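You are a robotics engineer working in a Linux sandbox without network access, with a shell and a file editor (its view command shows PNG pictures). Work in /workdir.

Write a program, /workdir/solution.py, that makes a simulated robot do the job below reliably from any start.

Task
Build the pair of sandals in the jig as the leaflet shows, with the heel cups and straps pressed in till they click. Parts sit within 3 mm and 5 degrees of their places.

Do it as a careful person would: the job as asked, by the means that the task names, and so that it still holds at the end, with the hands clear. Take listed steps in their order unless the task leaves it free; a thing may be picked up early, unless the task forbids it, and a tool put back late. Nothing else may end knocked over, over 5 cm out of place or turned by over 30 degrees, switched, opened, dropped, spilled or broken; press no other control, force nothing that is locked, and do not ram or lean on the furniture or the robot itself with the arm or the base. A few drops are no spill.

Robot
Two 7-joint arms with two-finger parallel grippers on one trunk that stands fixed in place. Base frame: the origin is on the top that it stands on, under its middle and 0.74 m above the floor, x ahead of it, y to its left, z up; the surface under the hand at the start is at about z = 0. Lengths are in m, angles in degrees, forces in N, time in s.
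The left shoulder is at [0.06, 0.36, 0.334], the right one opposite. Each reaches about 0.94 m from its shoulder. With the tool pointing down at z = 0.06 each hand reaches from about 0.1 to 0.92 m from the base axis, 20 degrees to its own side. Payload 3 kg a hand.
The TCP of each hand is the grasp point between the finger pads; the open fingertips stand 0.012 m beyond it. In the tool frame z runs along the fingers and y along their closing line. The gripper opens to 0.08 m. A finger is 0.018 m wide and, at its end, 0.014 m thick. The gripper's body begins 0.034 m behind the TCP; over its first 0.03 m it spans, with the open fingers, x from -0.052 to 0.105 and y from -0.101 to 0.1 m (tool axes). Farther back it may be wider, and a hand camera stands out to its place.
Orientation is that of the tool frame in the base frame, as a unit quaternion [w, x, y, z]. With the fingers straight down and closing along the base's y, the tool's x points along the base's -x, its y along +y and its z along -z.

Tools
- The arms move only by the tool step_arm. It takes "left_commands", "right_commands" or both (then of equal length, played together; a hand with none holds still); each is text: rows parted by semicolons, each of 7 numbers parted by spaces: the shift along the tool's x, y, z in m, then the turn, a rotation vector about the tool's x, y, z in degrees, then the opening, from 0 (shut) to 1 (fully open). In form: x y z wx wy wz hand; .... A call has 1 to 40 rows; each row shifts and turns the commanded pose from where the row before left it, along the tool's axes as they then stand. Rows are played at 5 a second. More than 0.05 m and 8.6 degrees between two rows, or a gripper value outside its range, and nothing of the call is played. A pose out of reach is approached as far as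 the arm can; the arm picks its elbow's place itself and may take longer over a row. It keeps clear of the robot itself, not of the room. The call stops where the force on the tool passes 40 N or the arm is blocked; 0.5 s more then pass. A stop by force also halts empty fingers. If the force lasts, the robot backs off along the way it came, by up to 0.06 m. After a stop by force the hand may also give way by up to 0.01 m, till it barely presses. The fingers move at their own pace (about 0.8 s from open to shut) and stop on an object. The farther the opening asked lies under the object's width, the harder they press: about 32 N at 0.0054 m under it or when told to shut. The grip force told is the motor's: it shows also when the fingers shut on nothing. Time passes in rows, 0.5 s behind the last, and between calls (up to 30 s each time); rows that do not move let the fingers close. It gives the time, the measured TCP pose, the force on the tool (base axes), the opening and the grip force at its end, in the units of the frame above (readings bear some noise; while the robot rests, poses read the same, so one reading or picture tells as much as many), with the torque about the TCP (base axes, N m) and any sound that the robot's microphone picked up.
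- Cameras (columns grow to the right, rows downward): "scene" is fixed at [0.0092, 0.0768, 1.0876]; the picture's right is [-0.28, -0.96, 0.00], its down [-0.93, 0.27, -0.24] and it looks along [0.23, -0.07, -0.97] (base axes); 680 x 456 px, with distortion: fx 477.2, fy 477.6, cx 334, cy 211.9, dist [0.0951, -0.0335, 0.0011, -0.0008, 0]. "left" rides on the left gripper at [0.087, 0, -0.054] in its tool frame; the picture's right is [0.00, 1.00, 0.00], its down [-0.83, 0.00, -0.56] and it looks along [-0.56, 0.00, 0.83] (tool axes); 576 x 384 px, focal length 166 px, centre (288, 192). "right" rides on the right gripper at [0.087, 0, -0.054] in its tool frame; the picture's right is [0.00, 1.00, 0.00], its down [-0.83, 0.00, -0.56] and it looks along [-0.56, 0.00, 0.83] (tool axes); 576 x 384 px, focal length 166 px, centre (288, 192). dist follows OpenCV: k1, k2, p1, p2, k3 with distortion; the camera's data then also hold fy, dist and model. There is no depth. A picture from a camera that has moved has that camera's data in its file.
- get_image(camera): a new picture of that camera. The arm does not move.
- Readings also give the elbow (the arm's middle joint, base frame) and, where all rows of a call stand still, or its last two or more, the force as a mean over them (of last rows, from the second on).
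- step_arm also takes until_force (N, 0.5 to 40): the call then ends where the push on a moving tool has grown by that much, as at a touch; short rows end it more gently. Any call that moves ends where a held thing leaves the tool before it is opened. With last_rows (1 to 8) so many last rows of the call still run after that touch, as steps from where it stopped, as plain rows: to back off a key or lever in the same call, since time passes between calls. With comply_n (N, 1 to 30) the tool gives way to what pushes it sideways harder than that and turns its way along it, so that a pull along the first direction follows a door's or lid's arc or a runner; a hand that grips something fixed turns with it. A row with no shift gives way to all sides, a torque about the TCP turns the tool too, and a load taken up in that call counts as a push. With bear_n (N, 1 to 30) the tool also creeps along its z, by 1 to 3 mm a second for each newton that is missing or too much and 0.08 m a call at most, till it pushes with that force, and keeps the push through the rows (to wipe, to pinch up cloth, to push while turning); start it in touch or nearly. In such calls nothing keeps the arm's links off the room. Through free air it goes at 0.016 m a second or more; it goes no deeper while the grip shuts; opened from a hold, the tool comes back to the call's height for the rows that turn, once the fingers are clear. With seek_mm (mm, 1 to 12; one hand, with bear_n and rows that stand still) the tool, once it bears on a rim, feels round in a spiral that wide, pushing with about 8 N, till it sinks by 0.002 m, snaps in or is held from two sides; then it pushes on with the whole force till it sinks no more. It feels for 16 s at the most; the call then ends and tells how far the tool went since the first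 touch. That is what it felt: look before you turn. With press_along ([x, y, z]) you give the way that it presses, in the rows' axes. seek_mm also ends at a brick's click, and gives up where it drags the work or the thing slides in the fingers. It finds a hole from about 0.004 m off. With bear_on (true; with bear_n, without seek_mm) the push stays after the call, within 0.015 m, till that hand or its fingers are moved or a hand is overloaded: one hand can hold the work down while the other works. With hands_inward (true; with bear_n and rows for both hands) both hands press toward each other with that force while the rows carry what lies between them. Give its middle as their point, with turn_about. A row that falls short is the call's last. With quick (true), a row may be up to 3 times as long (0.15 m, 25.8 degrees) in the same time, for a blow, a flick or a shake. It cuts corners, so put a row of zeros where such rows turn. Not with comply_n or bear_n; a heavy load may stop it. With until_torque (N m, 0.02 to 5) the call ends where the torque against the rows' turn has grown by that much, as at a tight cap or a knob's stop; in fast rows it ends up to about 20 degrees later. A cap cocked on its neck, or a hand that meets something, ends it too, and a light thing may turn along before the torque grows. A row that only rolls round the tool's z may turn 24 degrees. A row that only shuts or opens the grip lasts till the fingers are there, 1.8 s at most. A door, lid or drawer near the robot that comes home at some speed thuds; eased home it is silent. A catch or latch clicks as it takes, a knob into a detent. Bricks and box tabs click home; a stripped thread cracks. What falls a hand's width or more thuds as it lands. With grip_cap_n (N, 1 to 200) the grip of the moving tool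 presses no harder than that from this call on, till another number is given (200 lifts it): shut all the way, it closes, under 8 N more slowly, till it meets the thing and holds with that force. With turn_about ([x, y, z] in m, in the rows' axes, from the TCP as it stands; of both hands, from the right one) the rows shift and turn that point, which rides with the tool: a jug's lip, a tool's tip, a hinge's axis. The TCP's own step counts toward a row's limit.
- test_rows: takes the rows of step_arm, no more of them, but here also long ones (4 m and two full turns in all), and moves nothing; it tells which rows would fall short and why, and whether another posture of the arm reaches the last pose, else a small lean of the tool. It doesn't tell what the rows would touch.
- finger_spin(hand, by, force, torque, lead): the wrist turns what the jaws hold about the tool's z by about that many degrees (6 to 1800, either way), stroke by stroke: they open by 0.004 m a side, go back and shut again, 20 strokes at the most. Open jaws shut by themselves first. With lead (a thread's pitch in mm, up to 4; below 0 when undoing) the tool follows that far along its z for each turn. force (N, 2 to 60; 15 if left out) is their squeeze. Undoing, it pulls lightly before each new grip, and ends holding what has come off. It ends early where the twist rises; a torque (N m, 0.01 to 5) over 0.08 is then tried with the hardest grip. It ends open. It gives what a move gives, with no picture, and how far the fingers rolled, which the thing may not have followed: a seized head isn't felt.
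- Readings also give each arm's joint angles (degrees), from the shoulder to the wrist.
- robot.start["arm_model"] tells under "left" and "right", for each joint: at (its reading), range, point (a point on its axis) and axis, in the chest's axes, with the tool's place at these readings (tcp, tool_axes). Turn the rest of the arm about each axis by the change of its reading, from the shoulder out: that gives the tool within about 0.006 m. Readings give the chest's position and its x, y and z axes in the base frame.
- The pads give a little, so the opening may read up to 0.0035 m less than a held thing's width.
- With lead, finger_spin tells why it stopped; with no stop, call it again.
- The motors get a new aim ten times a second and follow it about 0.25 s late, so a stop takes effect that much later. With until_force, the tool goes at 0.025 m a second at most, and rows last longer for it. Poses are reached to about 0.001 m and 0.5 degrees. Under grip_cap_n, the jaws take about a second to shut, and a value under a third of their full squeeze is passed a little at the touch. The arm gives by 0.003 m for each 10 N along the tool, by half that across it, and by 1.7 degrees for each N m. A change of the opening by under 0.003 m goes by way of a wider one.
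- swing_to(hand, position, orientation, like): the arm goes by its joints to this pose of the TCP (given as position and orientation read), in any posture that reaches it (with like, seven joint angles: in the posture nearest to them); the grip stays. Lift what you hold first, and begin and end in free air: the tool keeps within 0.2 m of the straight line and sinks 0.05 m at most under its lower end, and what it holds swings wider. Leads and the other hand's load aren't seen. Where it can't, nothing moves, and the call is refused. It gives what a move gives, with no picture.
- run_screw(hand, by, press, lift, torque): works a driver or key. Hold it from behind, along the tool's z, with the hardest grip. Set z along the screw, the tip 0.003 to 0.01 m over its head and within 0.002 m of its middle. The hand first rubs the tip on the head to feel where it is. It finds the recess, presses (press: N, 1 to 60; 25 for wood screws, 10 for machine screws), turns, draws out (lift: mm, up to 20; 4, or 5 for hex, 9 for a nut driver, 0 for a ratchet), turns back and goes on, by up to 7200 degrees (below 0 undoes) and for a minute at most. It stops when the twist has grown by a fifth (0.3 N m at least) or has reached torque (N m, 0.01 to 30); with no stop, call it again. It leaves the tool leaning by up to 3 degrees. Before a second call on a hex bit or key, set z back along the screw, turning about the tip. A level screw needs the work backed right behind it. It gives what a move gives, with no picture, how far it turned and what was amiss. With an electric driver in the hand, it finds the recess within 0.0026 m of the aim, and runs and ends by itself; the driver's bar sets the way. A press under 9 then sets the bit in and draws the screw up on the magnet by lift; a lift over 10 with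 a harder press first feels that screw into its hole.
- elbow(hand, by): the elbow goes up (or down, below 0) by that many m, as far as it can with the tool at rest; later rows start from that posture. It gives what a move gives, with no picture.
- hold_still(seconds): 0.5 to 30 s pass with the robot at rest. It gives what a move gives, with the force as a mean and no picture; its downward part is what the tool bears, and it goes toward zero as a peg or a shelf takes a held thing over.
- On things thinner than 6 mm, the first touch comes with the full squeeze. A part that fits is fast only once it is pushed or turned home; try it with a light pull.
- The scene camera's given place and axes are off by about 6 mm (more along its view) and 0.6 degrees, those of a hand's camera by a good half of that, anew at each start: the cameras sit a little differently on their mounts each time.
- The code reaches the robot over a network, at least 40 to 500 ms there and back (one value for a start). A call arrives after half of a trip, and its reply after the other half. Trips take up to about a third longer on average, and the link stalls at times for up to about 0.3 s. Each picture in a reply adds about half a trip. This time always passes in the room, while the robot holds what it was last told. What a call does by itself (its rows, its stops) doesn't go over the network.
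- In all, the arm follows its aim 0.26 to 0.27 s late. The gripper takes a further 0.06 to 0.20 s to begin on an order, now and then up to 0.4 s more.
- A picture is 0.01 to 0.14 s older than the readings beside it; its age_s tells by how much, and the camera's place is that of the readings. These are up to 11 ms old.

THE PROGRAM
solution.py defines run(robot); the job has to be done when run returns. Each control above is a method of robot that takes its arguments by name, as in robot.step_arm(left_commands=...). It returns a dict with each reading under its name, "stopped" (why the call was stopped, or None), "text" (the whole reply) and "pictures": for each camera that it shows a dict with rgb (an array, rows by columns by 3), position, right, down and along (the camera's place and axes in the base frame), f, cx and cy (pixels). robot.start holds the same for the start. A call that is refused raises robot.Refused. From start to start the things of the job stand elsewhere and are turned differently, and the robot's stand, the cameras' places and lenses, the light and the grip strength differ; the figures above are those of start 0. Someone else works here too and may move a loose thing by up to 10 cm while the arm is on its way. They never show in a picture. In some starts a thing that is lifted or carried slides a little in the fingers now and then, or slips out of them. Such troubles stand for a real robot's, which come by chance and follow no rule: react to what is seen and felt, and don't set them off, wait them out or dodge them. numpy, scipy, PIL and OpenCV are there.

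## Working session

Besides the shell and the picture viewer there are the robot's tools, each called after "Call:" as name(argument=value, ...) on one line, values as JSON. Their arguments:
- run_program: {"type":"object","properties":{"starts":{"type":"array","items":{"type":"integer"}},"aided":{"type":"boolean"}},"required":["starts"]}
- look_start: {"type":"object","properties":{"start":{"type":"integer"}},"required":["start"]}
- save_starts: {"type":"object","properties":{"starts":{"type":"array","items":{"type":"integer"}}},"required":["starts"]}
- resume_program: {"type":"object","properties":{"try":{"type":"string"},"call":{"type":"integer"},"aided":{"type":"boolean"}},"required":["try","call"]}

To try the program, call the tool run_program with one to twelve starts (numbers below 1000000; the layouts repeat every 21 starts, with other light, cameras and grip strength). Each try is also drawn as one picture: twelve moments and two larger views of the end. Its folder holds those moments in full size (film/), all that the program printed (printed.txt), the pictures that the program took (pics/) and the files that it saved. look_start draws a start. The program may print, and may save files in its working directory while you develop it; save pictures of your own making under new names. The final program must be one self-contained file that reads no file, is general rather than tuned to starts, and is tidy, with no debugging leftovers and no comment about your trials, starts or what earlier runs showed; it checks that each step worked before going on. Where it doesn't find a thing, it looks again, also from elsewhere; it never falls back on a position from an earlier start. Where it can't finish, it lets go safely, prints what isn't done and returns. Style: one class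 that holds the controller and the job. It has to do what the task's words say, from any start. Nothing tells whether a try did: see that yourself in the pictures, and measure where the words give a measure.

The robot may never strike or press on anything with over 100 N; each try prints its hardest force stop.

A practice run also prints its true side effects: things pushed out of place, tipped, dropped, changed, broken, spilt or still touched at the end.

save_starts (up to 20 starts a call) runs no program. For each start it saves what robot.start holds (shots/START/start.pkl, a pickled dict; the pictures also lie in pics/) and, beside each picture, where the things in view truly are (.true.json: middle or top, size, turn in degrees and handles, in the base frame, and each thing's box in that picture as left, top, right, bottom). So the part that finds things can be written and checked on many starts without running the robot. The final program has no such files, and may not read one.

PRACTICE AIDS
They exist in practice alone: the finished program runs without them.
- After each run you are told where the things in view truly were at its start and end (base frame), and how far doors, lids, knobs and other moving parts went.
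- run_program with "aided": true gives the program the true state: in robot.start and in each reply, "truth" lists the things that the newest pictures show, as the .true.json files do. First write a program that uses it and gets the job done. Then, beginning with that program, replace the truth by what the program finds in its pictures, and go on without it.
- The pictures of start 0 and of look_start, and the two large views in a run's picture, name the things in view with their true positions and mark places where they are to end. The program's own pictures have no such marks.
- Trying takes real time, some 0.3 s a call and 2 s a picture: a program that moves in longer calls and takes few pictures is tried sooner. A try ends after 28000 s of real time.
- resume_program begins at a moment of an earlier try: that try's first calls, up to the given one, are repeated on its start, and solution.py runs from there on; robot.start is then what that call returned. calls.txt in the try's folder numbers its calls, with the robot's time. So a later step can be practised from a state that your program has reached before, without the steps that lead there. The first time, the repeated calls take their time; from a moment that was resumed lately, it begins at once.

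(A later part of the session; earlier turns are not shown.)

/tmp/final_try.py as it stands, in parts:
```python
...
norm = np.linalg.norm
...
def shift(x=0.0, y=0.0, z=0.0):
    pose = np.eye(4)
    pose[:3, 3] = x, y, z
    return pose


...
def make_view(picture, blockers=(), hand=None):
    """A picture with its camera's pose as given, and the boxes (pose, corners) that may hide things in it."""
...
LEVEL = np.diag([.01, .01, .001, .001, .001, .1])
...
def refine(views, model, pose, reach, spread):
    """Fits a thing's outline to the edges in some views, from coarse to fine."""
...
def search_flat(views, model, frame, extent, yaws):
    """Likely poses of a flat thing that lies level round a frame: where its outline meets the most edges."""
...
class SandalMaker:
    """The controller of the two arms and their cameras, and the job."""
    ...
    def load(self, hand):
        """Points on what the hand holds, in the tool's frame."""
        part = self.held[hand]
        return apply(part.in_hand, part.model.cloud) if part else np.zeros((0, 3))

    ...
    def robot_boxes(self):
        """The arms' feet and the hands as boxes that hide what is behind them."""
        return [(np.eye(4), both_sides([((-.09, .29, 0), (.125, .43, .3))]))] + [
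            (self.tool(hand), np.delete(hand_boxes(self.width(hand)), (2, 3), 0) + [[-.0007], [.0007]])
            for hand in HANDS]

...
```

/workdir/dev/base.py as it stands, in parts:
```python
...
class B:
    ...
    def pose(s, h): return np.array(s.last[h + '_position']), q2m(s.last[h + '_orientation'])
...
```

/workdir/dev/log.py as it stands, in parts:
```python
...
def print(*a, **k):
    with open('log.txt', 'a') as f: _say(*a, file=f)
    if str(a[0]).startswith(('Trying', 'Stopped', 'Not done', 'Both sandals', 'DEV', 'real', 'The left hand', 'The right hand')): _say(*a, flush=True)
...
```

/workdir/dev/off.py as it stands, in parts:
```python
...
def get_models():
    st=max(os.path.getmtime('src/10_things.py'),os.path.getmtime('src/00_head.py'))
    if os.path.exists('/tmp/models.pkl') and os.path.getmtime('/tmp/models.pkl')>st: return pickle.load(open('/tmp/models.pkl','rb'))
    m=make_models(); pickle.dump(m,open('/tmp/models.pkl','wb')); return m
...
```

```bash
cd /workdir; cat src/30_motion.py; cat dev/x_cal.py dev/off.py dev/mk.sh
```

```text
# ---------------------------------------------------------------- the robot and the job

BACK = .035          # how far behind a grasp the open hand starts and ends
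LOOSE = .008         # how much wider than a part the fingers must be able to open
LIFT = .064          # how far a part is lifted straight up
HOVER = .018         # how far over its holes or the jig's pins a part is first held
CRUISE = .075        # the height that a hand keeps where it has nothing to do lower down
SHY = .024           # how far the robot keeps its links from one another
AWKWARD = 420        # the cost of a way home above which a better grasp is searched for
STRAY = np.array([.009, 0, .007, .3, .2, .3])      # how far such a grasp may differ from a regular one
ALL_ROUND = np.arange(0, 360, 6)      # the turns at which a sole that has strayed is looked for
HANDOVER = 160       # what passing a part between the hands costs, against an awkward grip or posture


class SandalMaker:
    """The controller of the two arms and their cameras, and the job."""

    def __init__(self, robot):
        self.robot = robot
        self.troubles = (RuntimeError, ValueError, robot.Refused)      # what a step that goes wrong raises
        self.state = dict(robot.start)
        self.rng = np.random.default_rng(1)
        models = make_models()
        self.aim = {hand: self.tool(hand) for hand in HANDS}
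        self.opening = {hand: WIDEST for hand in HANDS}
        self.mount = {hand: np.eye(4) for hand in HANDS}     # how each camera really sits on its hand
        self.gains = {hand: np.ones(3) for hand in HANDS}    # each camera's white balance
        self.held = {hand: None for hand in HANDS}
        self.rests = {hand: READY for hand in HANDS}
        self.refused = {hand: np.full((1, 7), np.inf) for hand in HANDS}
        self.bench, self.jig, self.jig_model = None, None, jig_model()
        self.parts = [SimpleNamespace(kind=kind, side=side, model=models[kind, side], pose=np.eye(4), known=False,
                                      sure=False, pressed=False, presses=0, rest=None,
                                      grasps=joined([models[kind, side].grasps]))
                      for kind in STEPS for side in HANDS]
        self.heard = ''
        self.daring = 0      # how much nearer to the arms' feet than usual the robot is asked to go

    # ------------------------------------------------------------ readings

    def tool(self, hand):
        w, x, y, z = self.state[hand + '_orientation']
        pose = shift(*self.state[hand + '_position'])
        pose[:3, :3] = Rotation.from_quat([x, y, z, w]).as_matrix()
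        return pose

    def joints(self, hand):
        return np.array(self.state[hand + '_joint angles'], float)

    def width(self, hand):
        return self.state[hand + '_grip_width']

    def take(self, reply):
        """Notes a reply's readings and sounds; what a hand holds moves with it. Returns why it was stopped."""
        self.state.update(reply)
        self.heard += ' %s' % reply.get('heard', '')
        for hand, part in self.held.items():
            if part:
                part.pose = self.tool(hand) @ part.in_hand
        return reply['stopped']

    # ------------------------------------------------------------ clearances

    def room_gap(self, points):
        return room_distance(apply(inv(self.bench), points))

    def load(self, hand):
        """Points on what the hand holds, in the tool's frame."""
        part = self.held[hand]
        return apply(part.in_hand, part.model.cloud) if part else np.zeros((0, 3))

    def robot_balls(self, hand, alone):
        """The spheres of the fixed parts and the other arm (at rest, if alone): true, and as the robot shuns them."""
        links = forward(OTHER[hand], self.rests[OTHER[hand]] if alone else self.joints(OTHER[hand]))[1]
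        return np.vstack([FEET, MAST, np.c_[links, RADII]]), np.vstack([
            SHY_FEET - (0, 0, 0, self.daring), MAST, np.c_[links, RADII + SHY]])

    def hand_gap(self, hand, tools, opening, skip=None, load=None, alone=False):
        """The hand's and its load's least distance from everything but its own arm, at each tool pose."""
        tools = np.reshape(tools, (-1, 4, 4))
        opening = np.broadcast_to(opening, len(tools))
        points = apply(tools, hand_points(opening))
        gaps = self.room_gap(points).min(1)
        clouds = [apply(self.jig, JIG_BALLS[:, :3]), apply(self.bench, RACK_POINTS)] + [
            apply(part.pose, part.model.cloud) for part in self.parts
            if part.known and part is not skip and part is not self.held[hand]]
        if not alone:
            clouds.append(apply(self.tool(OTHER[hand]), hand_points(self.width(OTHER[hand]))))
        small = np.vstack(clouds)
        small = np.c_[small, np.r_[JIG_BALLS[:, 3], np.zeros(len(small) - len(JIG_BALLS))]]
        large, shunned = self.robot_balls(hand, alone)
        balls = np.vstack([small, large])
        gaps = np.minimum(gaps, ball_gaps(apply(tools, hand_balls(opening)), HAND_BALLS[:, 3],
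                                          shunned[:, :3], shunned[:, 3]))
        for chunk in np.array_split(np.flatnonzero(gaps > -.002), len(tools) // 40 + 1):
            if len(chunk):
                span = points[chunk].reshape(-1, 3)
                near = balls[box_distance(balls[:, :3], [(span.min(0), span.max(0))]) - balls[:, 3] < .05]
                apart = hand_distance(apply(inv(tools[chunk]), near[:, :3]), opening[chunk]) - near[:, 3]
                gaps[chunk] = np.minimum(gaps[chunk], apart.min(1, initial=1))
        if load is not None and len(load):
            carried = apply(tools, load)
            apart = cKDTree(small[:, :3]).query(carried, distance_upper_bound=.04)[0] - .003
            gaps = np.minimum(gaps, np.minimum(apart, self.room_gap(carried)).min(1))
            gaps = np.minimum(gaps, ball_gaps(carried[:, ::4], np.zeros(len(load[::4])), large[:, :3], large[:, 3]))
        return gaps

    def arm_gap(self, hand, joints, alone=False):
        """The links' least distance from the robot itself and from the room, in each posture."""
        tools, middles = forward(hand, joints)
        shunned = self.robot_balls(hand, alone)[1]
        free, outer, inner, upper = LINK_OF >= 2, LINK_OF >= 4, LINK_OF <= 1, LINK_OF <= 3
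        gaps = [ball_gaps(middles[:, free], RADII[free], shunned[:, :3], shunned[:, 3]),
                ball_gaps(middles[:, outer], RADII[outer], middles[:, inner], RADII[inner] + SHY),
                ball_gaps(apply(tools, HAND_BALLS[:, :3]), HAND_BALLS[:, 3], middles[:, upper], RADII[upper] + SHY),
                (np.minimum(self.room_gap(middles[:, free]), middles[:, free, 2] - .055) - RADII[free]).min(1)]
        other = forward(OTHER[hand], self.rests[OTHER[hand]])[0] if alone else self.tool(OTHER[hand])
        gaps.append((hand_distance(apply(inv(other), middles[:, free]), WIDEST) - RADII[free] - SHY).min(1))
        return np.min(gaps, 0)

    def lowest(self, hand, tools):
        return apply(tools, np.vstack([hand_points(self.width(hand)), self.load(hand)]))[..., 2].min(-1)

    def clearance(self, hand, joints):
        return np.minimum(self.arm_gap(hand, joints),
                          self.hand_gap(hand, forward(hand, joints)[0], self.width(hand), load=self.load(hand)))

    def postures(self, hand, tools, start=None, alone=False):
        """The best posture for each tool pose, and its cost (infinite where there is none)."""
        tools = np.reshape(tools, (-1, 4, 4))
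        start = self.joints(hand) if start is None else start
        index, joints = inverse(hand, tools)
        best, costs = np.zeros((len(tools), 7)), np.full(len(tools), np.inf)
        if len(index):
            apart = self.arm_gap(hand, joints, alone)
            spare = np.minimum(joints - LIMITS[:, 0], LIMITS[:, 1] - joints)
            cost = (.25 * np.abs(joints - start).max(1) + np.abs(joints - READY) @ [.06, .06, .12, 0, .12, .04, .03]
                    + 2000 * np.maximum(.03 - apart, 0) + np.maximum(10 - spare, 0).sum(1) * 2
                    + .5 * np.maximum(np.abs(joints[:, 4]) - 90, 0))
            cost[(apart < .006) | (np.abs(joints[:, None] - self.refused[hand]).max(2).min(1) < 8)] = np.inf
            order = np.argsort(-cost)
            best[index[order]], costs[index[order]] = joints[order], cost[order]
        return best, costs

    def nearby(self, hand, tool, joints, alone=False):
        """The clear posture for a tool pose that lies next to a given posture, or None."""
        _, found = inverse(hand, tool, joints[6] + np.arange(-30, 30.1, 1.5))
        found = found[np.abs(found - joints).max(1) < 45]
        if not len(found):
            return None
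        apart = self.arm_gap(hand, found, alone)
        cost = norm(found - joints, axis=1) + 2000 * np.maximum(.012 - apart, 0)
        return found[cost.argmin()] if apart[cost.argmin()] > .003 else None

    # ------------------------------------------------------------ motion

    def swing(self, hand, tool, like=None):
        """One move by the joints, which ends more exactly than rows do."""
        x, y, z, w = Rotation.from_matrix(tool[:3, :3]).as_quat().tolist()
        like = self.joints(hand) if like is None else like
        try:
            reply = self.robot.swing_to(hand=hand, position=tool[:3, 3].tolist(), orientation=[w, x, y, z],
                                        like=like.tolist())
        except self.robot.Refused:
            return False
        stopped = self.take(reply)
        self.aim[hand] = self.tool(hand) if stopped else tool
        self.check_hold(hand)
        if stopped or gap(self.tool(hand), tool)[0] > .006:
            raise RuntimeError('the %s arm did not get where it was sent (%s)' % (hand, stopped))
        return True

    def route(self, hand, goal):
        """Postures that lead clear of everything to a goal: straight, over the top, or by two growing trees."""
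        start = self.joints(hand)
        ends = np.array([start, goal])
        allowed = np.minimum(self.clearance(hand, ends) - .002, .018)
        floor = np.minimum(self.lowest(hand, forward(hand, ends)[0]) - .004, CRUISE)

        def free(a, b):
            way = np.linspace(a, b, int(np.abs(b - a).max() / 2.5) + 2)
            away = np.maximum(np.abs(way[:, None] - ends).max(2) - 4, 0)
            high = self.lowest(hand, forward(hand, way)[0]) >= np.minimum(floor + .002 * away, CRUISE).min(1)
            return high.all() and (self.clearance(hand, way) >= np.minimum(allowed + .0006 * away, .018).min(1)).all()

        def shortened(path):
            while len(path) > 1:
                step = next(i for i in range(len(path) - 1, 0, -1) if i == 1 or free(path[0], path[i]))
                path = path[step:]
                yield path[0]

        if free(start, goal):
            return [goal]
        trees = [[[start]], [[goal]]]
        raised = [self.nearby(hand, shift(z=rise) @ forward(hand, end)[0], end) for rise in (.05, .1) for end in ends]
        for attempt in range(260):
            near, far = trees[attempt % 2], trees[1 - attempt % 2]
            wish = raised[attempt] if attempt < len(raised) else None
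            if attempt % 6 >= 4:
                joints = near[int(len(near) * self.rng.uniform() ** .5)][-1]
                step = self.rng.normal((.01, 0, .025, 0, 0, 0), (.025, .025, .015, .1, .1, .2))
                wish = self.nearby(hand, moved(forward(hand, joints)[0], step), joints)
            if wish is None:
                between = start + (goal - start) * self.rng.uniform(-.1, 1.1)
                wish = between + (READY - between) * self.rng.uniform(0, .8) + self.rng.normal(0, 8 + attempt / 8, 7)
            path = min(near, key=lambda branch: norm(branch[-1] - wish))
            step = np.clip(wish, *LIMITS.T) - path[-1]
            new = path[-1] + step * min(1, (50 if attempt % 4 < 2 else 20) / np.abs(step).max(initial=1))
            if free(path[-1], new):
                near.append(path + [new])
                other = min(far, key=lambda branch: norm(branch[-1] - new))
                if free(new, other[-1]):
                    whole = path + [new] + other[::-1]
                    return list(shortened(whole[::-1] if attempt % 2 else whole))
        return None

    def travel(self, hand, goal, needed=True):
        """Takes the arm to a posture. Returns whether it got there."""
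        for longest in np.outer((1, .5, .25), (75, 60, 75, 60, 90, 90, 130)):
            if np.abs(goal - self.joints(hand)).max() < .3:
                return True
            path = self.route(hand, goal)
            if path is None:
                break
            for a, b in zip([self.joints(hand)] + path, path):
                way = np.linspace(a, b, int((np.abs(b - a) / longest).max()) + 2)[1:]
                if not all(self.swing(hand, forward(hand, joints)[0], joints) for joints in way):
                    break
            else:
                return True
        self.refused[hand] = np.vstack([self.refused[hand], goal])
        if needed:
            raise RuntimeError('the %s arm found no way to its goal' % hand)
        return False

    def rows(self, hand, steps, **options):
        """Plays steps (tool frame) with the fingers as they were last told. Returns why it was stopped."""
        text = ';'.join(' '.join('%.5f' % value for value in (*step[:3], *np.degrees(step[3:]),
                                                              self.opening[hand] / WIDEST)) for step in steps)
        return self.take(self.robot.step_arm(**{hand + '_commands': text}, **options))

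    def glide(self, hand, tool, pace=.02, **options):
        """A straight move, at so many metres a row. Returns why it was stopped."""
        start = self.aim[hand]
        whole, (length, angle) = vector_of(inv(start) @ tool), gap(start, tool)
        count = min(40, math.ceil(max(length / pace, angle / 6, 1)))
        way = [start @ nudge(whole * i / count) for i in range(count + 1)]
        stopped = self.rows(hand, [vector_of(inv(a) @ b) for a, b in zip(way, way[1:])], **options)
        self.aim[hand] = tool
        if stopped:
            gone = vector_of(inv(start) @ self.tool(hand))[:3] @ whole[:3] / max(length ** 2, 1e-9)
            self.aim[hand] = start @ nudge(whole * np.clip(gone, -1, 1))
        self.check_hold(hand)
        return stopped

    def set_fingers(self, hand, opening):
        """Opens the fingers so wide, or shuts them at 0. Returns how wide they then are."""
        self.opening[hand] = min(opening, WIDEST)
        if abs(self.width(hand) - opening) > .001 or not opening:
            self.rows(hand, [np.zeros(6)])
        return self.width(hand)

    def check_hold(self, hand):
        part = self.held[hand]
        if part and self.width(hand) < max(.4 * part.width, part.width - .008):
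            self.held[hand], part.known = None, False
            raise RuntimeError('the %s slipped out of the %s hand' % (part.model.kind, hand))

    def choose_rests(self):
        """Gives each arm a resting posture as far out as the room allows."""
        rests = READY + np.array([(out, lean, 0, -30, 0, 30, 0) for out in (-15, 0, 12) for lean in (0, -12)])
        for hand in HANDS:
            gaps = np.minimum(self.arm_gap(hand, rests, True),
                              self.hand_gap(hand, forward(hand, rests)[0], WIDEST, alone=True))
            self.rests[hand] = rests[np.argmax(np.minimum(gaps, .04))]

    def rest(self, hand):
        return np.abs(self.rests[hand] - self.joints(hand)).max() < 3 or self.travel(hand, self.rests[hand], False)

    def park(self, hand):
        """Takes an arm out of the other's way, and the other first where that one bars the way."""
        if not (self.rest(hand) or self.rest(OTHER[hand]) and self.rest(hand)):
            raise RuntimeError('the %s arm finds no way back' % hand)

    # ------------------------------------------------------------ looking

    def robot_boxes(self):
        """The arms' feet and the hands as boxes that hide what is behind them."""
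        return [(np.eye(4), both_sides([((-.09, .29, 0), (.125, .43, .3))]))] + [
            (self.tool(hand), np.delete(hand_boxes(self.width(hand)), (2, 3), 0) + [[-.0007], [.0007]])
            for hand in HANDS]

    def bench_boxes(self, skip=None):
        """The same for the bench, the jig's pins and the soles that are held or lie in the jig."""
        return [(self.bench, BENCH[1:] + [[.0015], [-.0015]]), (self.jig, PINS)] + [
            (part.pose, part.model.boxes) for part in self.in_jig() + list(self.held.values())
            if part and part.kind in SOLES and part is not skip]

    def picture(self, camera):
        view = make_view(self.robot.get_image(camera=camera)['pictures'][camera], self.robot_boxes(), camera)
        if camera in HANDS:
            view.pose = view.given @ self.mount[camera]
            view.rgb *= self.gains[camera]
        return view

    def look(self, hand, points, distance, others=(), steepest=90, flattest=35, margin=.022):
        """Takes a hand's camera to a clear view of some points, unlike the other views, and takes a picture."""
        target, count, draw = points.mean(0), 1200, self.rng.uniform
        still = [boxes for boxes in self.robot_boxes() if gap(boxes[0], self.tool(hand))[0] > 0]
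        still += self.bench_boxes()[:2]
        for farthest, margin in ((1.4, margin), (1.8, margin), (2.4, margin), (2, .02), (3, .02)):
            around, up = draw(0, 2 * np.pi, count), np.radians(draw(flattest, steepest, count))
            toward = -np.c_[np.cos(around) * np.cos(up), np.sin(around) * np.cos(up), np.sin(up)]
            ranges = distance * draw(.9, farthest, count)
            tools = frames(target - toward * ranges[:, None], unit(np.cross(toward, draw(-1, 1, (count, 3)))), toward)
            off_centre = Rotation.from_euler('yx', draw((-.25, -.35), (.25, -.1), (count, 2)))
            tools[:, :3, :3] = tools[:, :3, :3] @ off_centre.as_matrix()
            tools = tools @ inv(LENS)
            costs = 100 * ranges / distance
            for view in others:
                between = np.degrees(np.arccos(np.clip(toward @ unit(target - view.pose[:3, 3]), -1, 1)))
                costs += 2.5 * np.maximum(np.maximum(55 - between, between - 125), 0)
            keep = np.flatnonzero(self.lowest(hand, tools) > CRUISE)
            keep = keep[np.argsort(costs[keep])[:500]]
            keep = keep[self.hand_gap(hand, tools[keep], self.width(hand), load=self.load(hand)) > margin][:200]
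            joints, posture_costs = self.postures(hand, tools[keep])
            costs = costs[keep] + posture_costs + np.where(self.arm_gap(hand, joints) < margin - .015, np.inf, 0)
            best = np.argsort(costs)[:40]
            for i in best:
                trial = SimpleNamespace(pose=tools[keep[i]] @ LENS, focal=166, centre=np.array([288, 192]),
                                        size=np.array([576, 330]), bend=np.zeros(2), blockers=still)
                costs[i] += 250 * hidden(trial, points).mean()
            for i in best[np.argsort(costs[best])[:3]]:
                if np.isfinite(costs[i]) and self.travel(hand, joints[i], needed=False):
                    return self.picture(hand)
        raise RuntimeError('the %s hand finds no place to look from' % hand)


_fit_mounts = fit_mounts
def fit_mounts(views, model, jig, mounts):
    out = _fit_mounts(views, model, jig, mounts)
    with open('cal.pkl', 'wb') as f:
        _pk.dump({'views': [{k: (np.round(x).astype(np.uint8) if k == 'rgb' else x) for k, x in vars(v).items() if k not in ('masks', 'covers')} for v in views], 'jig': out[0], 'mounts': out[1], 'scores': out[2], 'truth': _truth[0]}, f)
    raise SystemError('saved')
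_truth = [None]
_run0 = run
def run(robot):
    _truth[0] = robot.start.get('truth')
    _run0(robot)
# offline harness
import sys,glob,pickle,time,os
sys.path.insert(0,'dev')
exec(''.join(open(f).read() for f in sorted(glob.glob('src/*.py'))))
from mont import grid
np.set_printoptions(precision=2,suppress=True,linewidth=170)
def get_models():
    st=max(os.path.getmtime('src/10_things.py'),os.path.getmtime('src/00_head.py'))
    if os.path.exists('/tmp/models.pkl') and os.path.getmtime('/tmp/models.pkl')>st: return pickle.load(open('/tmp/models.pkl','rb'))
    m=make_models(); pickle.dump(m,open('/tmp/models.pkl','wb')); return m
def loadv(f):
    d=pickle.load(open(f,'rb')); v=SimpleNamespace(**d['view']); v.rgb=v.rgb.astype(np.float32); v.masks={}
    if 'covers' not in vars(v): v.covers=np.full(v.rgb.shape[:2],np.inf,np.float32)
    v.d=d; v.name=f.split('/')[-1][:-4]; return v
def loadall(run,pat): return [loadv(f) for f in sorted(glob.glob('%s/%s.pkl'%(run,pat)))]
RUNS=sorted(glob.glob('runs/01[34]_*'))
def draw(v,items,S=3,half=60,centre=None,gamma=.7,text=''):
    if centre is None: centre=apply(items[0][1],items[0][0].middle[None])[0]
    if half: 
        u0=np.clip(np.round(project(v,np.array(centre))).astype(int)-half,0,v.size-2*half); im=v.rgb[u0[1]:u0[1]+2*half,u0[0]:u0[0]+2*half,::-1]
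    else: u0=np.zeros(2); im=v.rgb[...,::-1]
    im=cv2.resize((255*(np.clip(im,0,255)/255.)**gamma).astype(np.uint8),None,fx=S,fy=S,interpolation=cv2.INTER_CUBIC)
    for model,pose in items:
        for q in (outline(v,model,pose)[2]-u0+.5)*S-.5: cv2.circle(im,tuple(np.round(q*16).astype(int)),9,(0,255,0),-1,cv2.LINE_AA,4)
    cv2.putText(im,text,(3,14),0,.45,(0,255,255),1)
    return im
import json
def pic(f,mount=np.zeros(6)):
    d=json.load(open(f[:-4]+'.json')); d['rgb']=cv2.imread(f)[...,::-1].copy()
    v=make_view(d,(),f.split('_')[-1][:-4]); v.pose=v.given@nudge(np.array(mount)); v.name=f.split('/')[-1][:-4]; return v
def load_state(f):
    global make_models
    ms=get_models(); mm=make_models; make_models=lambda: ms
    s=SandalMaker(SimpleNamespace(Refused=KeyError,start=pickle.load(open('shots/0/start.pkl','rb')))); make_models=mm
    keep=pickle.load(open(f,'rb'))
    for p,k in zip(s.parts,keep.pop('parts')):
        k.pop('failures', 0); vars(p).update(k)
    r=keep.pop('readings',None); vars(s).update(keep)
    if r: s.state.update(r)
    else:
        for h in HANDS: put(s,h,READY)
    s.note=lambda *a,**k: print(*a)
    return s
def put(s,h,q):
    t=forward(h,q)[0]; x,y,z,w=Rotation.from_matrix(t[:3,:3]).as_quat()
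    s.state.update({h+'_joint angles':list(q),h+'_position':list(t[:3,3]),h+'_orientation':[w,x,y,z]}); s.aim[h]=t
def loadf(f):
    d=pickle.load(open(f,'rb')); vs=[]
    for v in d['views']:
        v=SimpleNamespace(**v); v.rgb=v.rgb.astype(np.float32); v.masks={}; v.covers=np.full(v.rgb.shape[:2],np.inf,np.float32); vs.append(v)
    return d,vs
def loadcal(f):
    d,vs=loadf(f)
    return d,vs[:10],vs[10:]
#!/bin/bash
# mk.sh limit [extra files]
cd /workdir; L=$1; shift
(cat src/*.py dev/log.py "$@"; echo "LIMIT_S = $L"; cat dev/guard.py) > solution.py; python3 -c "import solution"
```

```bash
cd /workdir; sed -n 286,440p src/40_job.py; ls shots
```

```text
        plans = []
        for hand in [OTHER[giver]] if giver else HANDS:
            gaps = self.way_gap(hand, tools, grasps.openings, part, not giver)
            clear = np.flatnonzero(gaps > .001)
            joints, costs = self.postures(hand, tools[clear], self.joints(hand), not giver)
            costs += grasps.costs[clear] + 8000 * np.maximum(.005 - gaps[clear], 0)
            plans += [(cost + min(onward[hand][i], 900), hand, i, posture)
                      for cost, i, posture in zip(costs, clear, joints)]
            passed = onward[OTHER[hand]] + grasps.costs
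            for k in np.argsort(costs)[:120]:
                if costs[k] + HANDOVER + passed.min() < min(plan[0] for plan in plans):
                    following = self.next_grips(part, grasps.tools[clear[k]], grasps.openings[clear[k]], passed, .0055)
                    plans += [(costs[k] + HANDOVER + passed[j], hand, clear[k], joints[k]) for j in following[:1]]
        best, least = None, np.inf
        for cost, hand, index, posture in sorted(plans, key=lambda plan: plan[0])[:80]:
            before = self.nearby(hand, tools[index] @ shift(z=-BACK), posture, not giver) if cost < least else None
            if before is not None:
                for rise, penalty in () if giver else ((.024, 200), (LIFT, 60)):
                    cost += penalty * (self.nearby(hand, shift(z=rise) @ tools[index], posture, True) is None)
                room = self.way_gap(hand, tools[index, None], grasps.openings[index, None], part, not giver)[0]
                if cost < least:
                    best, least = SimpleNamespace(hand=hand, index=index, before=before,
                                                  awkward=cost > AWKWARD or room < .0025), cost
        best and self.note('pick plan', best.hand, best.index, least, 'onward', onward[best.hand][best.index], 'width', grasps.widths[best.index], 'tool z', tools[best.index, :3, 2])
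        return best

    # ------------------------------------------------------------ handling

    def pick(self, part):
        """Takes a part from the bench or from the other hand. Returns whether there was room to."""
        giver, plan = self.holder(part), self.plan_pick(part)
        if not giver and (plan is None or plan.awkward) and part.kind in PEGGED:
            for self.daring in (0, .003, .006, .009):
                part.grasps = joined([part.grasps] + [self.tight_grasps(hand, part) for hand in HANDS])
                if plan := self.plan_pick(part):
                    break
        if plan is None:
            return False
        grasps, hand, index = part.grasps, plan.hand, plan.index
        grasps.costs[index] += 30
        if not giver:
            self.park(OTHER[hand])
        self.set_fingers(hand, min(grasps.openings[index], self.width(hand)))
        self.travel(hand, plan.before)
        self.set_fingers(hand, grasps.openings[index])
        if not self.follow(part, [self.picture(camera) for camera in (hand, giver) if camera], STEADY, .5):
            part.sure = False
            raise RuntimeError('the %s is not where it was' % part.kind)
        part.sure, tool = False, part.pose @ grasps.tools[index]
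        self.align(hand, tool @ shift(z=-.022))
        self.glide(hand, tool, .003, until_force=4)
        if gap(self.tool(hand), tool)[0] > .004:
            raise RuntimeError('the fingers met something on their way to the %s' % part.kind)
        width = self.set_fingers(hand, 0)
        self.note('gripped', hand, width, grasps.widths[index], vector_of(inv(tool) @ self.tool(hand)), self.state[hand + '_force'])
        if not -.006 < width - grasps.widths[index] < .004:
            raise RuntimeError('the fingers did not shut on the %s as they should' % part.kind)
        part.width = width
        part.in_hand = shift(*(inv(self.tool(hand)) @ tool)[:3, 3] * (1, 0, 1)) @ inv(grasps.tools[index])
        if giver:
            self.release(giver)
        self.held[hand], part.pressed, part.presses, part.clicks_before = part, False, 0, self.clicks()
        if not giver:
            part.rest = part.pose
            in_rack = (self.room_gap(apply(part.pose, part.model.tips)) < -.004).any()
            way = part.pose[:3, 2] if in_rack else np.array([0, 0, 1])
            if self.glide(hand, shift(*way * .024) @ self.aim[hand], .004, until_force=15):
                self.release(hand)
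                raise RuntimeError('the %s is caught on something' % part.kind)
            self.glide(hand, shift(z=LIFT - .024) @ self.aim[hand], .01, until_force=15)
        if not self.follow(part, [self.picture(hand)], least=.5):
            self.locate(part)
        return True

    def make_room(self, part):
        """Moves a loose part away from one that it keeps the hands from."""
        part.sure, points = False, cKDTree(apply(part.pose, part.model.cloud))
        loose = {points.query(apply(other.pose, other.model.cloud))[0].min(): other for other in self.parts
                 if other.kind in PEGGED and other.known and not other.pressed and other is not part}
        for other in (loose[distance] for distance in sorted(loose) if distance < .06):
            self.locate(other)
            if self.pick(other):
                return
        raise RuntimeError('there is no room to grip the %s' % part.kind)

    def release(self, hand):
        """Opens the fingers a little and draws them back."""
        self.held[hand] = None
        self.set_fingers(hand, self.width(hand) + LOOSE + .002)
        self.glide(hand, self.aim[hand] @ shift(z=-BACK), .005, until_force=10)

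    def align(self, hand, tool):
        """Brings the tool to a pose near by, as exactly as the arm can."""
        wish = tool
        for _ in range(3):
            if not self.swing(hand, wish):
                self.glide(hand, wish, .002, until_force=5)
            miss = tool[:3, 3] - self.tool(hand)[:3, 3]
            self.note('align', miss * 1e3, gap(tool, self.tool(hand))[1])
            if norm(miss) < .0007:
                return
            wish = shift(*miss * .7) @ wish

    def offer(self, giver, part):
        """Holds a part out so that the other hand can take it with a grip that gets it home."""
        taker, grasps, grip = OTHER[giver], part.grasps, inv(part.in_hand)
        costs = grasps.costs + self.placings(taker, part, grasps.tools, grasps.widths).costs
        offers, count = [], 1500
        for index in self.next_grips(part, grip, part.width + LOOSE + .002, costs, .003)[:5]:
            poses = np.tile(np.eye(4), (count, 1, 1))
            poses[:, :3, :3] = Rotation.random(count, random_state=self.rng).as_matrix()
            poses[:, :3, 3] = self.rng.uniform((.2, -.1, .11), (.38, .1, .24), (count, 3))
            tools = {giver: poses @ grip, taker: poses @ grasps.tools[index]}
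            lean = sum(np.maximum(tools[hand][:, :3, 2] @ unit(np.array([0, SIDE[hand], .7])), -.8) for hand in HANDS)
            keep = np.argsort(lean)[:150]
            for hand in HANDS:
                keep = keep[self.hand_gap(hand, tools[hand][keep], WIDEST, part, alone=True) > .035][:70]
            (giving, first), (taking, second) = (self.postures(hand, tools[hand][keep], READY, True) for hand in tools)
            between = ball_gaps(forward(giver, giving)[1], RADII, forward(taker, taking)[1], RADII)
            total = (costs[index] + first + second + 200 * poses[keep, 2, 3] + 3000 * np.maximum(.04 - between, 0)
                     + np.where(between < .015, np.inf, 0))
            offers += [offer for offer in zip(total, giving) if offer[0] < np.inf]
        self.note('offers', len(offers), min([offer[0] for offer in offers], default=None))
        if not offers:
            self.set_down(giver)
            raise RuntimeError('the %s could not be handed over' % part.kind)
        self.park(taker)
        self.travel(giver, min(offers, key=lambda offer: offer[0])[1])
        part.sure = False

    def set_down(self, hand):
        """Puts a sole back where it lay, or a small part on the free board where the soles lay."""
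        part, count = self.held[hand], 150
        self.park(OTHER[hand])
        poses, costs = part.rest[None], np.zeros(1)
        if part.kind not in SOLES:
            ways_up = [part.rest, self.seat(part), part.pose] * (count // 3)
            poses = np.array([turn('z', self.rng.uniform(0, 360)) @ way_up for way_up in ways_up])
            spots = apply(self.bench, np.c_[np.full(count, .04), self.rng.uniform(.2, .34, count) * SIDE[hand],
                                            np.full(count, BENCH[1, 1, 2])])
            poses[:, :3, 3] += spots - apply(poses, part.model.middle[None])[:, 0]
            poses[:, 2, 3] += spots[:, 2] - apply(poses, part.model.cloud)[..., 2].min(1)
            others = np.array([other.pose[:3, 3] for other in self.parts if other is not part])
            costs = 3000 * np.maximum(.1 - cKDTree(others).query(spots)[0], 0) + np.tile((0, 50, 200), count // 3)
        tools = poses @ inv(part.in_hand)
        sunk = np.maximum(.002 - self.hand_gap(hand, tools, part.width + LOOSE, part), 0) * (part.kind not in SOLES)
        joints, awkward = self.postures(hand, shift(z=.05) @ tools)
        costs = costs + awkward + 20000 * sunk
        if not any(self.travel(hand, joints[i], False) for i in np.argsort(costs)[:3] if costs[i] < np.inf):
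            raise RuntimeError('there is no room to put the %s down' % part.kind)
        self.glide(hand, shift(z=-.052) @ self.aim[hand], .003, until_force=3)
        self.release(hand)
        part.sure = False

    # ------------------------------------------------------------ building
0
1
10
105
106
107
108
109
11
110
111
112
113
114
115
116
117
118
119
12
120
121
122
123
124
126
127
128
129
13
130
131
132
133
134
135
136
137
138
139
14
140
141
142
143
15
16
17
18
19
2
3
4
5
50
6
60
7
8
9
```

```bash
cd /workdir; export OMP_NUM_THREADS=1 OPENBLAS_NUM_THREADS=1; nproc; ls shots/117 shots/117/pics; python3 - <<'E'
import json,glob
f=glob.glob('shots/117/**/*scene*.true.json',recursive=True)[0]
print(open(f).read()[:1500])
E
cat > dev/t_jig.py <<'E'
exec(open('dev/off.py').read())
from multiprocessing import Pool
ms=get_models(); make_models=lambda: ms
def true_jig(n):
    for f in glob.glob('shots/%s/**/*.true.json'%n,recursive=True):
        t=json.load(open(f)); t=t['things'] if isinstance(t,dict) and 'things' in t else t
        for x in t:
            if 'jig' in x['name']: return x
def one(n):
    st=pickle.load(open('shots/%s/start.pkl'%n,'rb'))
    s=SandalMaker(SimpleNamespace(Refused=KeyError,start=st))
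    vs={c:make_view(st['pictures'][c],s.robot_boxes(),c) for c in ('scene','left','right')}
    tj=true_jig(n); out='%4s cam %s true %s'%(n,vs['scene'].pose[:3,3],tj and np.array(tj.get('middle',tj.get('top')))[:2])
    for names in (['scene'],['left','right'],['scene','left','right']):
        views=[vs[c] for c in names]
        g=search_flat(views,s.jig_model,shift(.4),(.3,.4),np.arange(-30,31,3))
        fits=sorted((refine(views,s.jig_model,p,.007,LEVEL) for p in g),key=lambda f:-f.score)
        e=norm(fits[0].pose[:2,3]-np.array(tj.get('middle',tj.get('top')))[:2]) if tj else -1
        out+=' | %.2f (%.2f) e %3.0f'%(fits[0].score,fits[1].score,e*1e3)
    return out
if __name__=='__main__':
    with Pool(4) as p:
        for o in p.imap(one,sorted(os.listdir('shots'),key=int)): print(o,flush=True)
E
timeout 500 python3 dev/t_jig.py
```

```text
1
shots/117:
pics
start.pkl

shots/117/pics:
000_left.json
000_left.png
000_left.true.json
000_right.json
000_right.png
000_right.true.json
000_scene.json
000_scene.png
000_scene.true.json
{"time_s": 0.0, "things": [{"name": "left sandal outsole", "centre": [0.412, 0.465, 0.02], "size": [0.185, 0.079, 0.006], "yaw": 0.0, "tilt": 0, "foot_top_z": [0.017, 0.023], "box": [203, 263, 270, 285]}, {"name": "left sandal midsole", "centre": [0.412, 0.27, 0.022], "size": [0.185, 0.079, 0.009], "yaw": 0.0, "tilt": 0, "foot_top_z": [0.017, 0.026], "box": [257, 243, 319, 262]}, {"name": "left sandal footbed", "centre": [0.412, 0.368, 0.02], "size": [0.185, 0.079, 0.005], "yaw": 0.0, "tilt": 0, "foot_top_z": [0.017, 0.022], "box": [231, 253, 296, 273]}, {"name": "heel cushion", "centre": [0.252, 0.245, 0.021], "size": [0.026, 0.026, 0.008], "yaw": -90.0, "tilt": 0, "foot_top_z": [0.017, 0.026], "box": [340, 257, 350, 263]}, {"name": "right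 sandal outsole", "centre": [0.412, -0.286, 0.02], "size": [0.185, 0.079, 0.006], "yaw": 0.0, "tilt": 0, "foot_top_z": [0.017, 0.023]}, {"name": "right sandal midsole", "centre": [0.412, -0.091, 0.022], "size": [0.185, 0.079, 0.009], "yaw": 0.0, "tilt": 0, "foot_top_z": [0.017, 0.026], "box": [332, 215, 366, 226]}, {"name": "right sandal footbed", "centre": [0.412, -0.188, 0.02], "size": [0.185, 0.079, 0.005], "yaw": 0.0, "tilt": 0, "foot_top_z": [0.017, 0.022], "box": [349, 210, 366, 218]}, {"name": "instep strap", "centre": [0.18, 0.335, 0.01], "size": [0.02, 0.06, 0.06], "yaw": -130.0, "tilt": 90, "foot_top_z": [0.0, 0.02], "box": [333, 272, 363, 289]}, {"name": "toe strap", "centre": [0.159, 0.487, 0.023], "size": [0.02, 0.07, 0.046], "multiprocessing.pool.RemoteTraceback: 
"""
Traceback (most recent call last):
  File "/workdir/dev/t_jig.py", line 13, in one
    tj=true_jig(n); out='%4s cam %s true %s'%(n,vs['scene'].pose[:3,3],tj and np.array(tj.get('middle',tj.get('top')))[:2])
                                                                              ~~~~~~~~~~~~~~~~~~~~~~~~~~~~~~~~~~~~~~~~^^^^
IndexError: too many indices for array: array is 0-dimensional, but 1 were indexed
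"""

The above exception was the direct cause of the following exception:

Traceback (most recent call last):
  File "/workdir/dev/t_jig.py", line 23, in <module>
    for o in p.imap(one,sorted(os.listdir('shots'),key=int)): print(o,flush=True)
             ~~~~~~^^^^^^^^^^^^^^^^^^^^^^^^^^^^^^^^^^^^^^^^^
IndexError: too many indices for array: array is 0-dimensional, but 1 were indexed
```

```bash
cd /workdir; export OMP_NUM_THREADS=1 OPENBLAS_NUM_THREADS=1; sed -i "s/tj.get('middle',tj.get('top'))/tj['centre']/g; s/Pool(4)/Pool(1)/" dev/t_jig.py; time timeout 500 python3 dev/t_jig.py
```

```text
   0 cam [0.01 0.08 1.09] true [ 0.37 -0.11] | 0.79 (0.31) e  18 | 0.82 (0.23) e   1 | 0.50 (0.24) e  18
   1 cam [-0.01  0.01  1.12] true [ 0.37 -0.01] | 0.61 (0.36) e  19 | 0.77 (0.61) e   3 | 0.46 (0.37) e   3
   2 cam [0.02 0.73 0.8 ] true None | 0.86 (0.40) e -1000 | 0.92 (0.92) e -1000 | 0.64 (0.32) e -1000
   3 cam [0.01 0.02 1.1 ] true [ 0.37 -0.11] | 0.84 (0.31) e   7 | 0.91 (0.31) e   3 | 0.67 (0.25) e   8
   4 cam [0.05 0.09 1.16] true None | 0.80 (0.34) e -1000 | 0.84 (0.33) e -1000 | 0.46 (0.23) e -1000
   5 cam [0.02 0.16 1.12] true [0.37 0.09] | 0.85 (0.44) e  12 | 0.72 (0.24) e   2 | 0.50 (0.27) e   2
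   6 cam [-0.1  -0.01  0.89] true [ 0.37 -0.01] | 0.81 (0.36) e   5 | 0.72 (0.21) e   8 | 0.84 (0.28) e   6
   7 cam [-0.1  -0.02  1.12] true [ 0.37 -0.06] | 0.83 (0.39) e  10 | 0.23 (0.22) e 382 | 0.71 (0.35) e  10
   8 cam [0.03 0.04 1.09] true [ 0.37 -0.01] | 0.83 (0.47) e  13 | 0.93 (0.20) e   7 | 0.67 (0.33) e  13
   9 cam [-0.1  -0.01  0.89] true [ 0.37 -0.06] | 0.81 (0.48) e  12 | 0.69 (0.30) e   7 | 0.59 (0.34) e   7
  10 cam [ 0.1  -0.12  1.13] true [ 0.37 -0.11] | 0.85 (0.45) e  18 | 0.38 (0.29) e   6 | 0.32 (0.20) e   7
  11 cam [ 0.02 -0.13  1.13] true [0.37 0.09] | 0.92 (0.35) e  20 | 0.58 (0.25) e   2 | 0.44 (0.27) e  20
  12 cam [0.01 0.71 0.83] true [0.37 0.09] | 0.88 (0.46) e  25 | 0.76 (0.37) e   3 | 0.50 (0.29) e   3
  13 cam [ 0.03 -0.03  1.07] true [0.37 0.09] | 0.89 (0.41) e   9 | 0.89 (0.36) e   3 | 0.63 (0.32) e   5
  14 cam [ 0.09 -0.06  1.14] true [ 0.37 -0.11] | 0.49 (0.36) e   6 | 0.81 (0.36) e   5 | 0.58 (0.32) e   5
  15 cam [-0.05  0.75  0.84] true [ 0.37 -0.01] | 0.83 (0.47) e  19 | 0.63 (0.32) e   5 | 0.48 (0.28) e   5
  16 cam [-0.05  0.06  1.44] true [0.37 0.04] | 0.74 (0.34) e  12 | 0.84 (0.36) e   4 | 0.55 (0.50) e  13
  17 cam [0.1  0.02 1.1 ] true [ 0.37 -0.11] | 0.71 (0.30) e  15 | 0.87 (0.20) e   3 | 0.32 (0.20) e  10
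  18 cam [-0.02 -0.07  1.11] true [ 0.37 -0.11] | 0.86 (0.38) e  13 | 0.69 (0.27) e   5 | 0.47 (0.30) e  13
  19 cam [-0.05  0.15  1.03] true [ 0.32 -0.01] | 0.88 (0.51) e   6 | 0.86 (0.25) e   3 | 0.72 (0.45) e   4
  50 cam [0.1  0.02 1.12] true [ 0.37 -0.01] | 0.68 (0.39) e  11 | 0.72 (0.37) e   2 | 0.35 (0.30) e  11
  60 cam [-0.1  -0.01  0.89] true None | 0.81 (0.34) e -1000 | 0.72 (0.36) e -1000 | 0.51 (0.31) e -1000
 105 cam [0.09 0.64 0.73] true [ 0.37 -0.11] | 0.84 (0.42) e   4 | 0.74 (0.29) e   2 | 0.63 (0.31) e   4
 106 cam [-0.04  0.05  1.11] true [ 0.37 -0.01] | 0.84 (0.39) e  15 | 0.83 (0.27) e   4 | 0.57 (0.24) e   4
 107 cam [-0.01 -0.03  1.11] true [ 0.37 -0.01] | 0.60 (0.32) e  17 | 0.46 (0.30) e   5 | 0.31 (0.23) e  17
 108 cam [-0.09  0.08  1.08] true [ 0.37 -0.11] | 0.82 (0.35) e  17 | 0.60 (0.37) e   4 | 0.43 (0.29) e   4
 109 cam [0.03 1.04 0.35] true None | 0.66 (0.52) e -1000 | 0.91 (0.36) e -1000 | 0.57 (0.26) e -1000
 110 cam [-0.09  0.08  1.08] true [0.37 0.09] | 0.81 (0.40) e  10 | 0.75 (0.30) e   6 | 0.48 (0.23) e   7
 111 cam [0.08 0.03 1.09] true None | 0.81 (0.48) e -1000 | 0.25 (0.25) e -1000 | 0.81 (0.34) e -1000
 112 cam [-0.11  0.19  1.13] true [ 0.37 -0.06] | 0.86 (0.37) e  10 | 0.73 (0.29) e   0 | 0.54 (0.25) e   0
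 113 cam [-0.1  -0.    0.89] true [ 0.37 -0.01] | 0.81 (0.34) e   6 | 0.73 (0.33) e   2 | 0.59 (0.29) e   2
 114 cam [-0.03  0.07  1.13] true [ 0.37 -0.06] | 0.86 (0.37) e  10 | 0.74 (0.25) e   5 | 0.52 (0.29) e   5
 115 cam [ 0.09 -0.14  1.13] true [ 0.37 -0.11] | 0.66 (0.36) e  10 | 0.84 (0.39) e   3 | 0.47 (0.26) e  11
 116 cam [ 0.   -0.08  1.13] true [0.37 0.09] | 0.88 (0.35) e   9 | 0.53 (0.25) e   3 | 0.49 (0.22) e   9
 117 cam [-0.56  1.52  0.52] true [0.37 0.09] | 0.40 (0.39) e 283 | 0.62 (0.30) e   5 | 0.55 (0.31) e   5
 118 cam [0.09 0.11 1.1 ] true [0.37 0.09] | 0.78 (0.41) e  10 | 0.76 (0.23) e   1 | 0.52 (0.26) e  10
 119 cam [-0.05  0.04  1.1 ] true [ 0.37 -0.11] | 0.86 (0.34) e  16 | 0.73 (0.32) e   3 | 0.54 (0.30) e   3
 120 cam [-0.04 -0.05  1.13] true [ 0.37 -0.01] | 0.58 (0.38) e   7 | 0.64 (0.37) e  10 | 0.53 (0.34) e   6
 121 cam [-0.04 -0.08  1.1 ] true None | 0.89 (0.31) e -1000 | 0.22 (0.22) e -1000 | 0.56 (0.25) e -1000
 122 cam [-0.1  -0.02  0.89] true [ 0.37 -0.11] | 0.73 (0.33) e  13 | 0.76 (0.30) e   4 | 0.60 (0.50) e   4
 123 cam [0.01 0.1  1.1 ] true [ 0.37 -0.11] | 0.90 (0.35) e  14 | 0.57 (0.31) e   5 | 0.49 (0.18) e  14
 124 cam [-0.1   0.    0.88] true [ 0.32 -0.01] | 0.84 (0.39) e  11 | 0.86 (0.38) e   3 | 0.61 (0.31) e   6
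 126 cam [-0.    0.04  1.09] true [ 0.37 -0.11] | 0.85 (0.31) e  16 | 0.91 (0.38) e   2 | 0.50 (0.23) e  15
 127 cam [-0.02  0.04  1.11] true [ 0.37 -0.01] | 0.80 (0.34) e   9 | 0.63 (0.25) e   3 | 0.55 (0.32) e  10
 128 cam [-0.05 -0.    1.12] true [ 0.37 -0.01] | 0.67 (0.34) e   3 | 0.50 (0.39) e   7 | 0.43 (0.23) e   4
 129 cam [ 0.05 -0.74  0.91] true [ 0.37 -0.11] | 0.91 (0.49) e  13 | 0.72 (0.31) e   1 | 0.54 (0.40) e   1
 130 cam [0.06 0.91 0.71] true None | 0.76 (0.45) e -1000 | 0.87 (0.49) e -1000 | 0.63 (0.41) e -1000
 131 cam [-0.09  0.01  1.07] true [0.37 0.09] | 0.67 (0.40) e  17 | 0.76 (0.30) e   4 | 0.54 (0.21) e   2
 132 cam [ 0.1  -0.07  1.1 ] true [ 0.37 -0.01] | 0.78 (0.38) e   9 | 0.23 (0.21) e 415 | 0.73 (0.28) e   9
 133 cam [0.04 0.03 1.16] true [ 0.37 -0.06] | 0.70 (0.34) e  16 | 0.72 (0.25) e   8 | 0.44 (0.23) e  15
 134 cam [-0.03  0.04  1.11] true [ 0.37 -0.01] | 0.80 (0.45) e   9 | 0.62 (0.32) e   4 | 0.49 (0.42) e   9
 135 cam [-0.01  0.05  1.14] true [ 0.37 -0.06] | 0.82 (0.36) e  16 | 0.58 (0.22) e   1 | 0.39 (0.23) e  16
 136 cam [-0.1  -0.02  0.89] true [ 0.37 -0.11] | 0.73 (0.43) e   8 | 0.88 (0.32) e   3 | 0.65 (0.32) e   3
 137 cam [0.07 0.78 0.93] true [0.37 0.09] | 0.85 (0.40) e   9 | 0.68 (0.24) e   3 | 0.60 (0.23) e   3
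 138 cam [0.1  0.05 1.12] true [0.37 0.09] | 0.67 (0.39) e  17 | 0.78 (0.38) e   4 | 0.41 (0.32) e  17
 139 cam [0.07 0.83 0.64] true [0.37 0.09] | 0.90 (0.47) e   7 | 0.90 (0.36) e   4 | 0.55 (0.27) e   4
 140 cam [ 0.07 -0.04  1.15] true [ 0.37 -0.11] | 0.83 (0.37) e   8 | 0.64 (0.57) e   4 | 0.46 (0.42) e   4
 141 cam [-0.01  0.05  1.14] true [ 0.37 -0.01] | 0.85 (0.35) e   8 | 0.81 (0.42) e   2 | 0.50 (0.25) e   8
 142 cam [0.02 0.04 1.09] true None | 0.85 (0.38) e -1000 | 0.65 (0.41) e -1000 | 0.66 (0.32) e -1000
 143 cam [-0.03 -0.72  0.88] true [ 0.37 -0.11] | 0.55 (0.37) e  25 | 0.84 (0.35) e   5 | 0.50 (0.24) e   5
real	1m13.327s
user	1m12.034s
sys	0m1.629s
```

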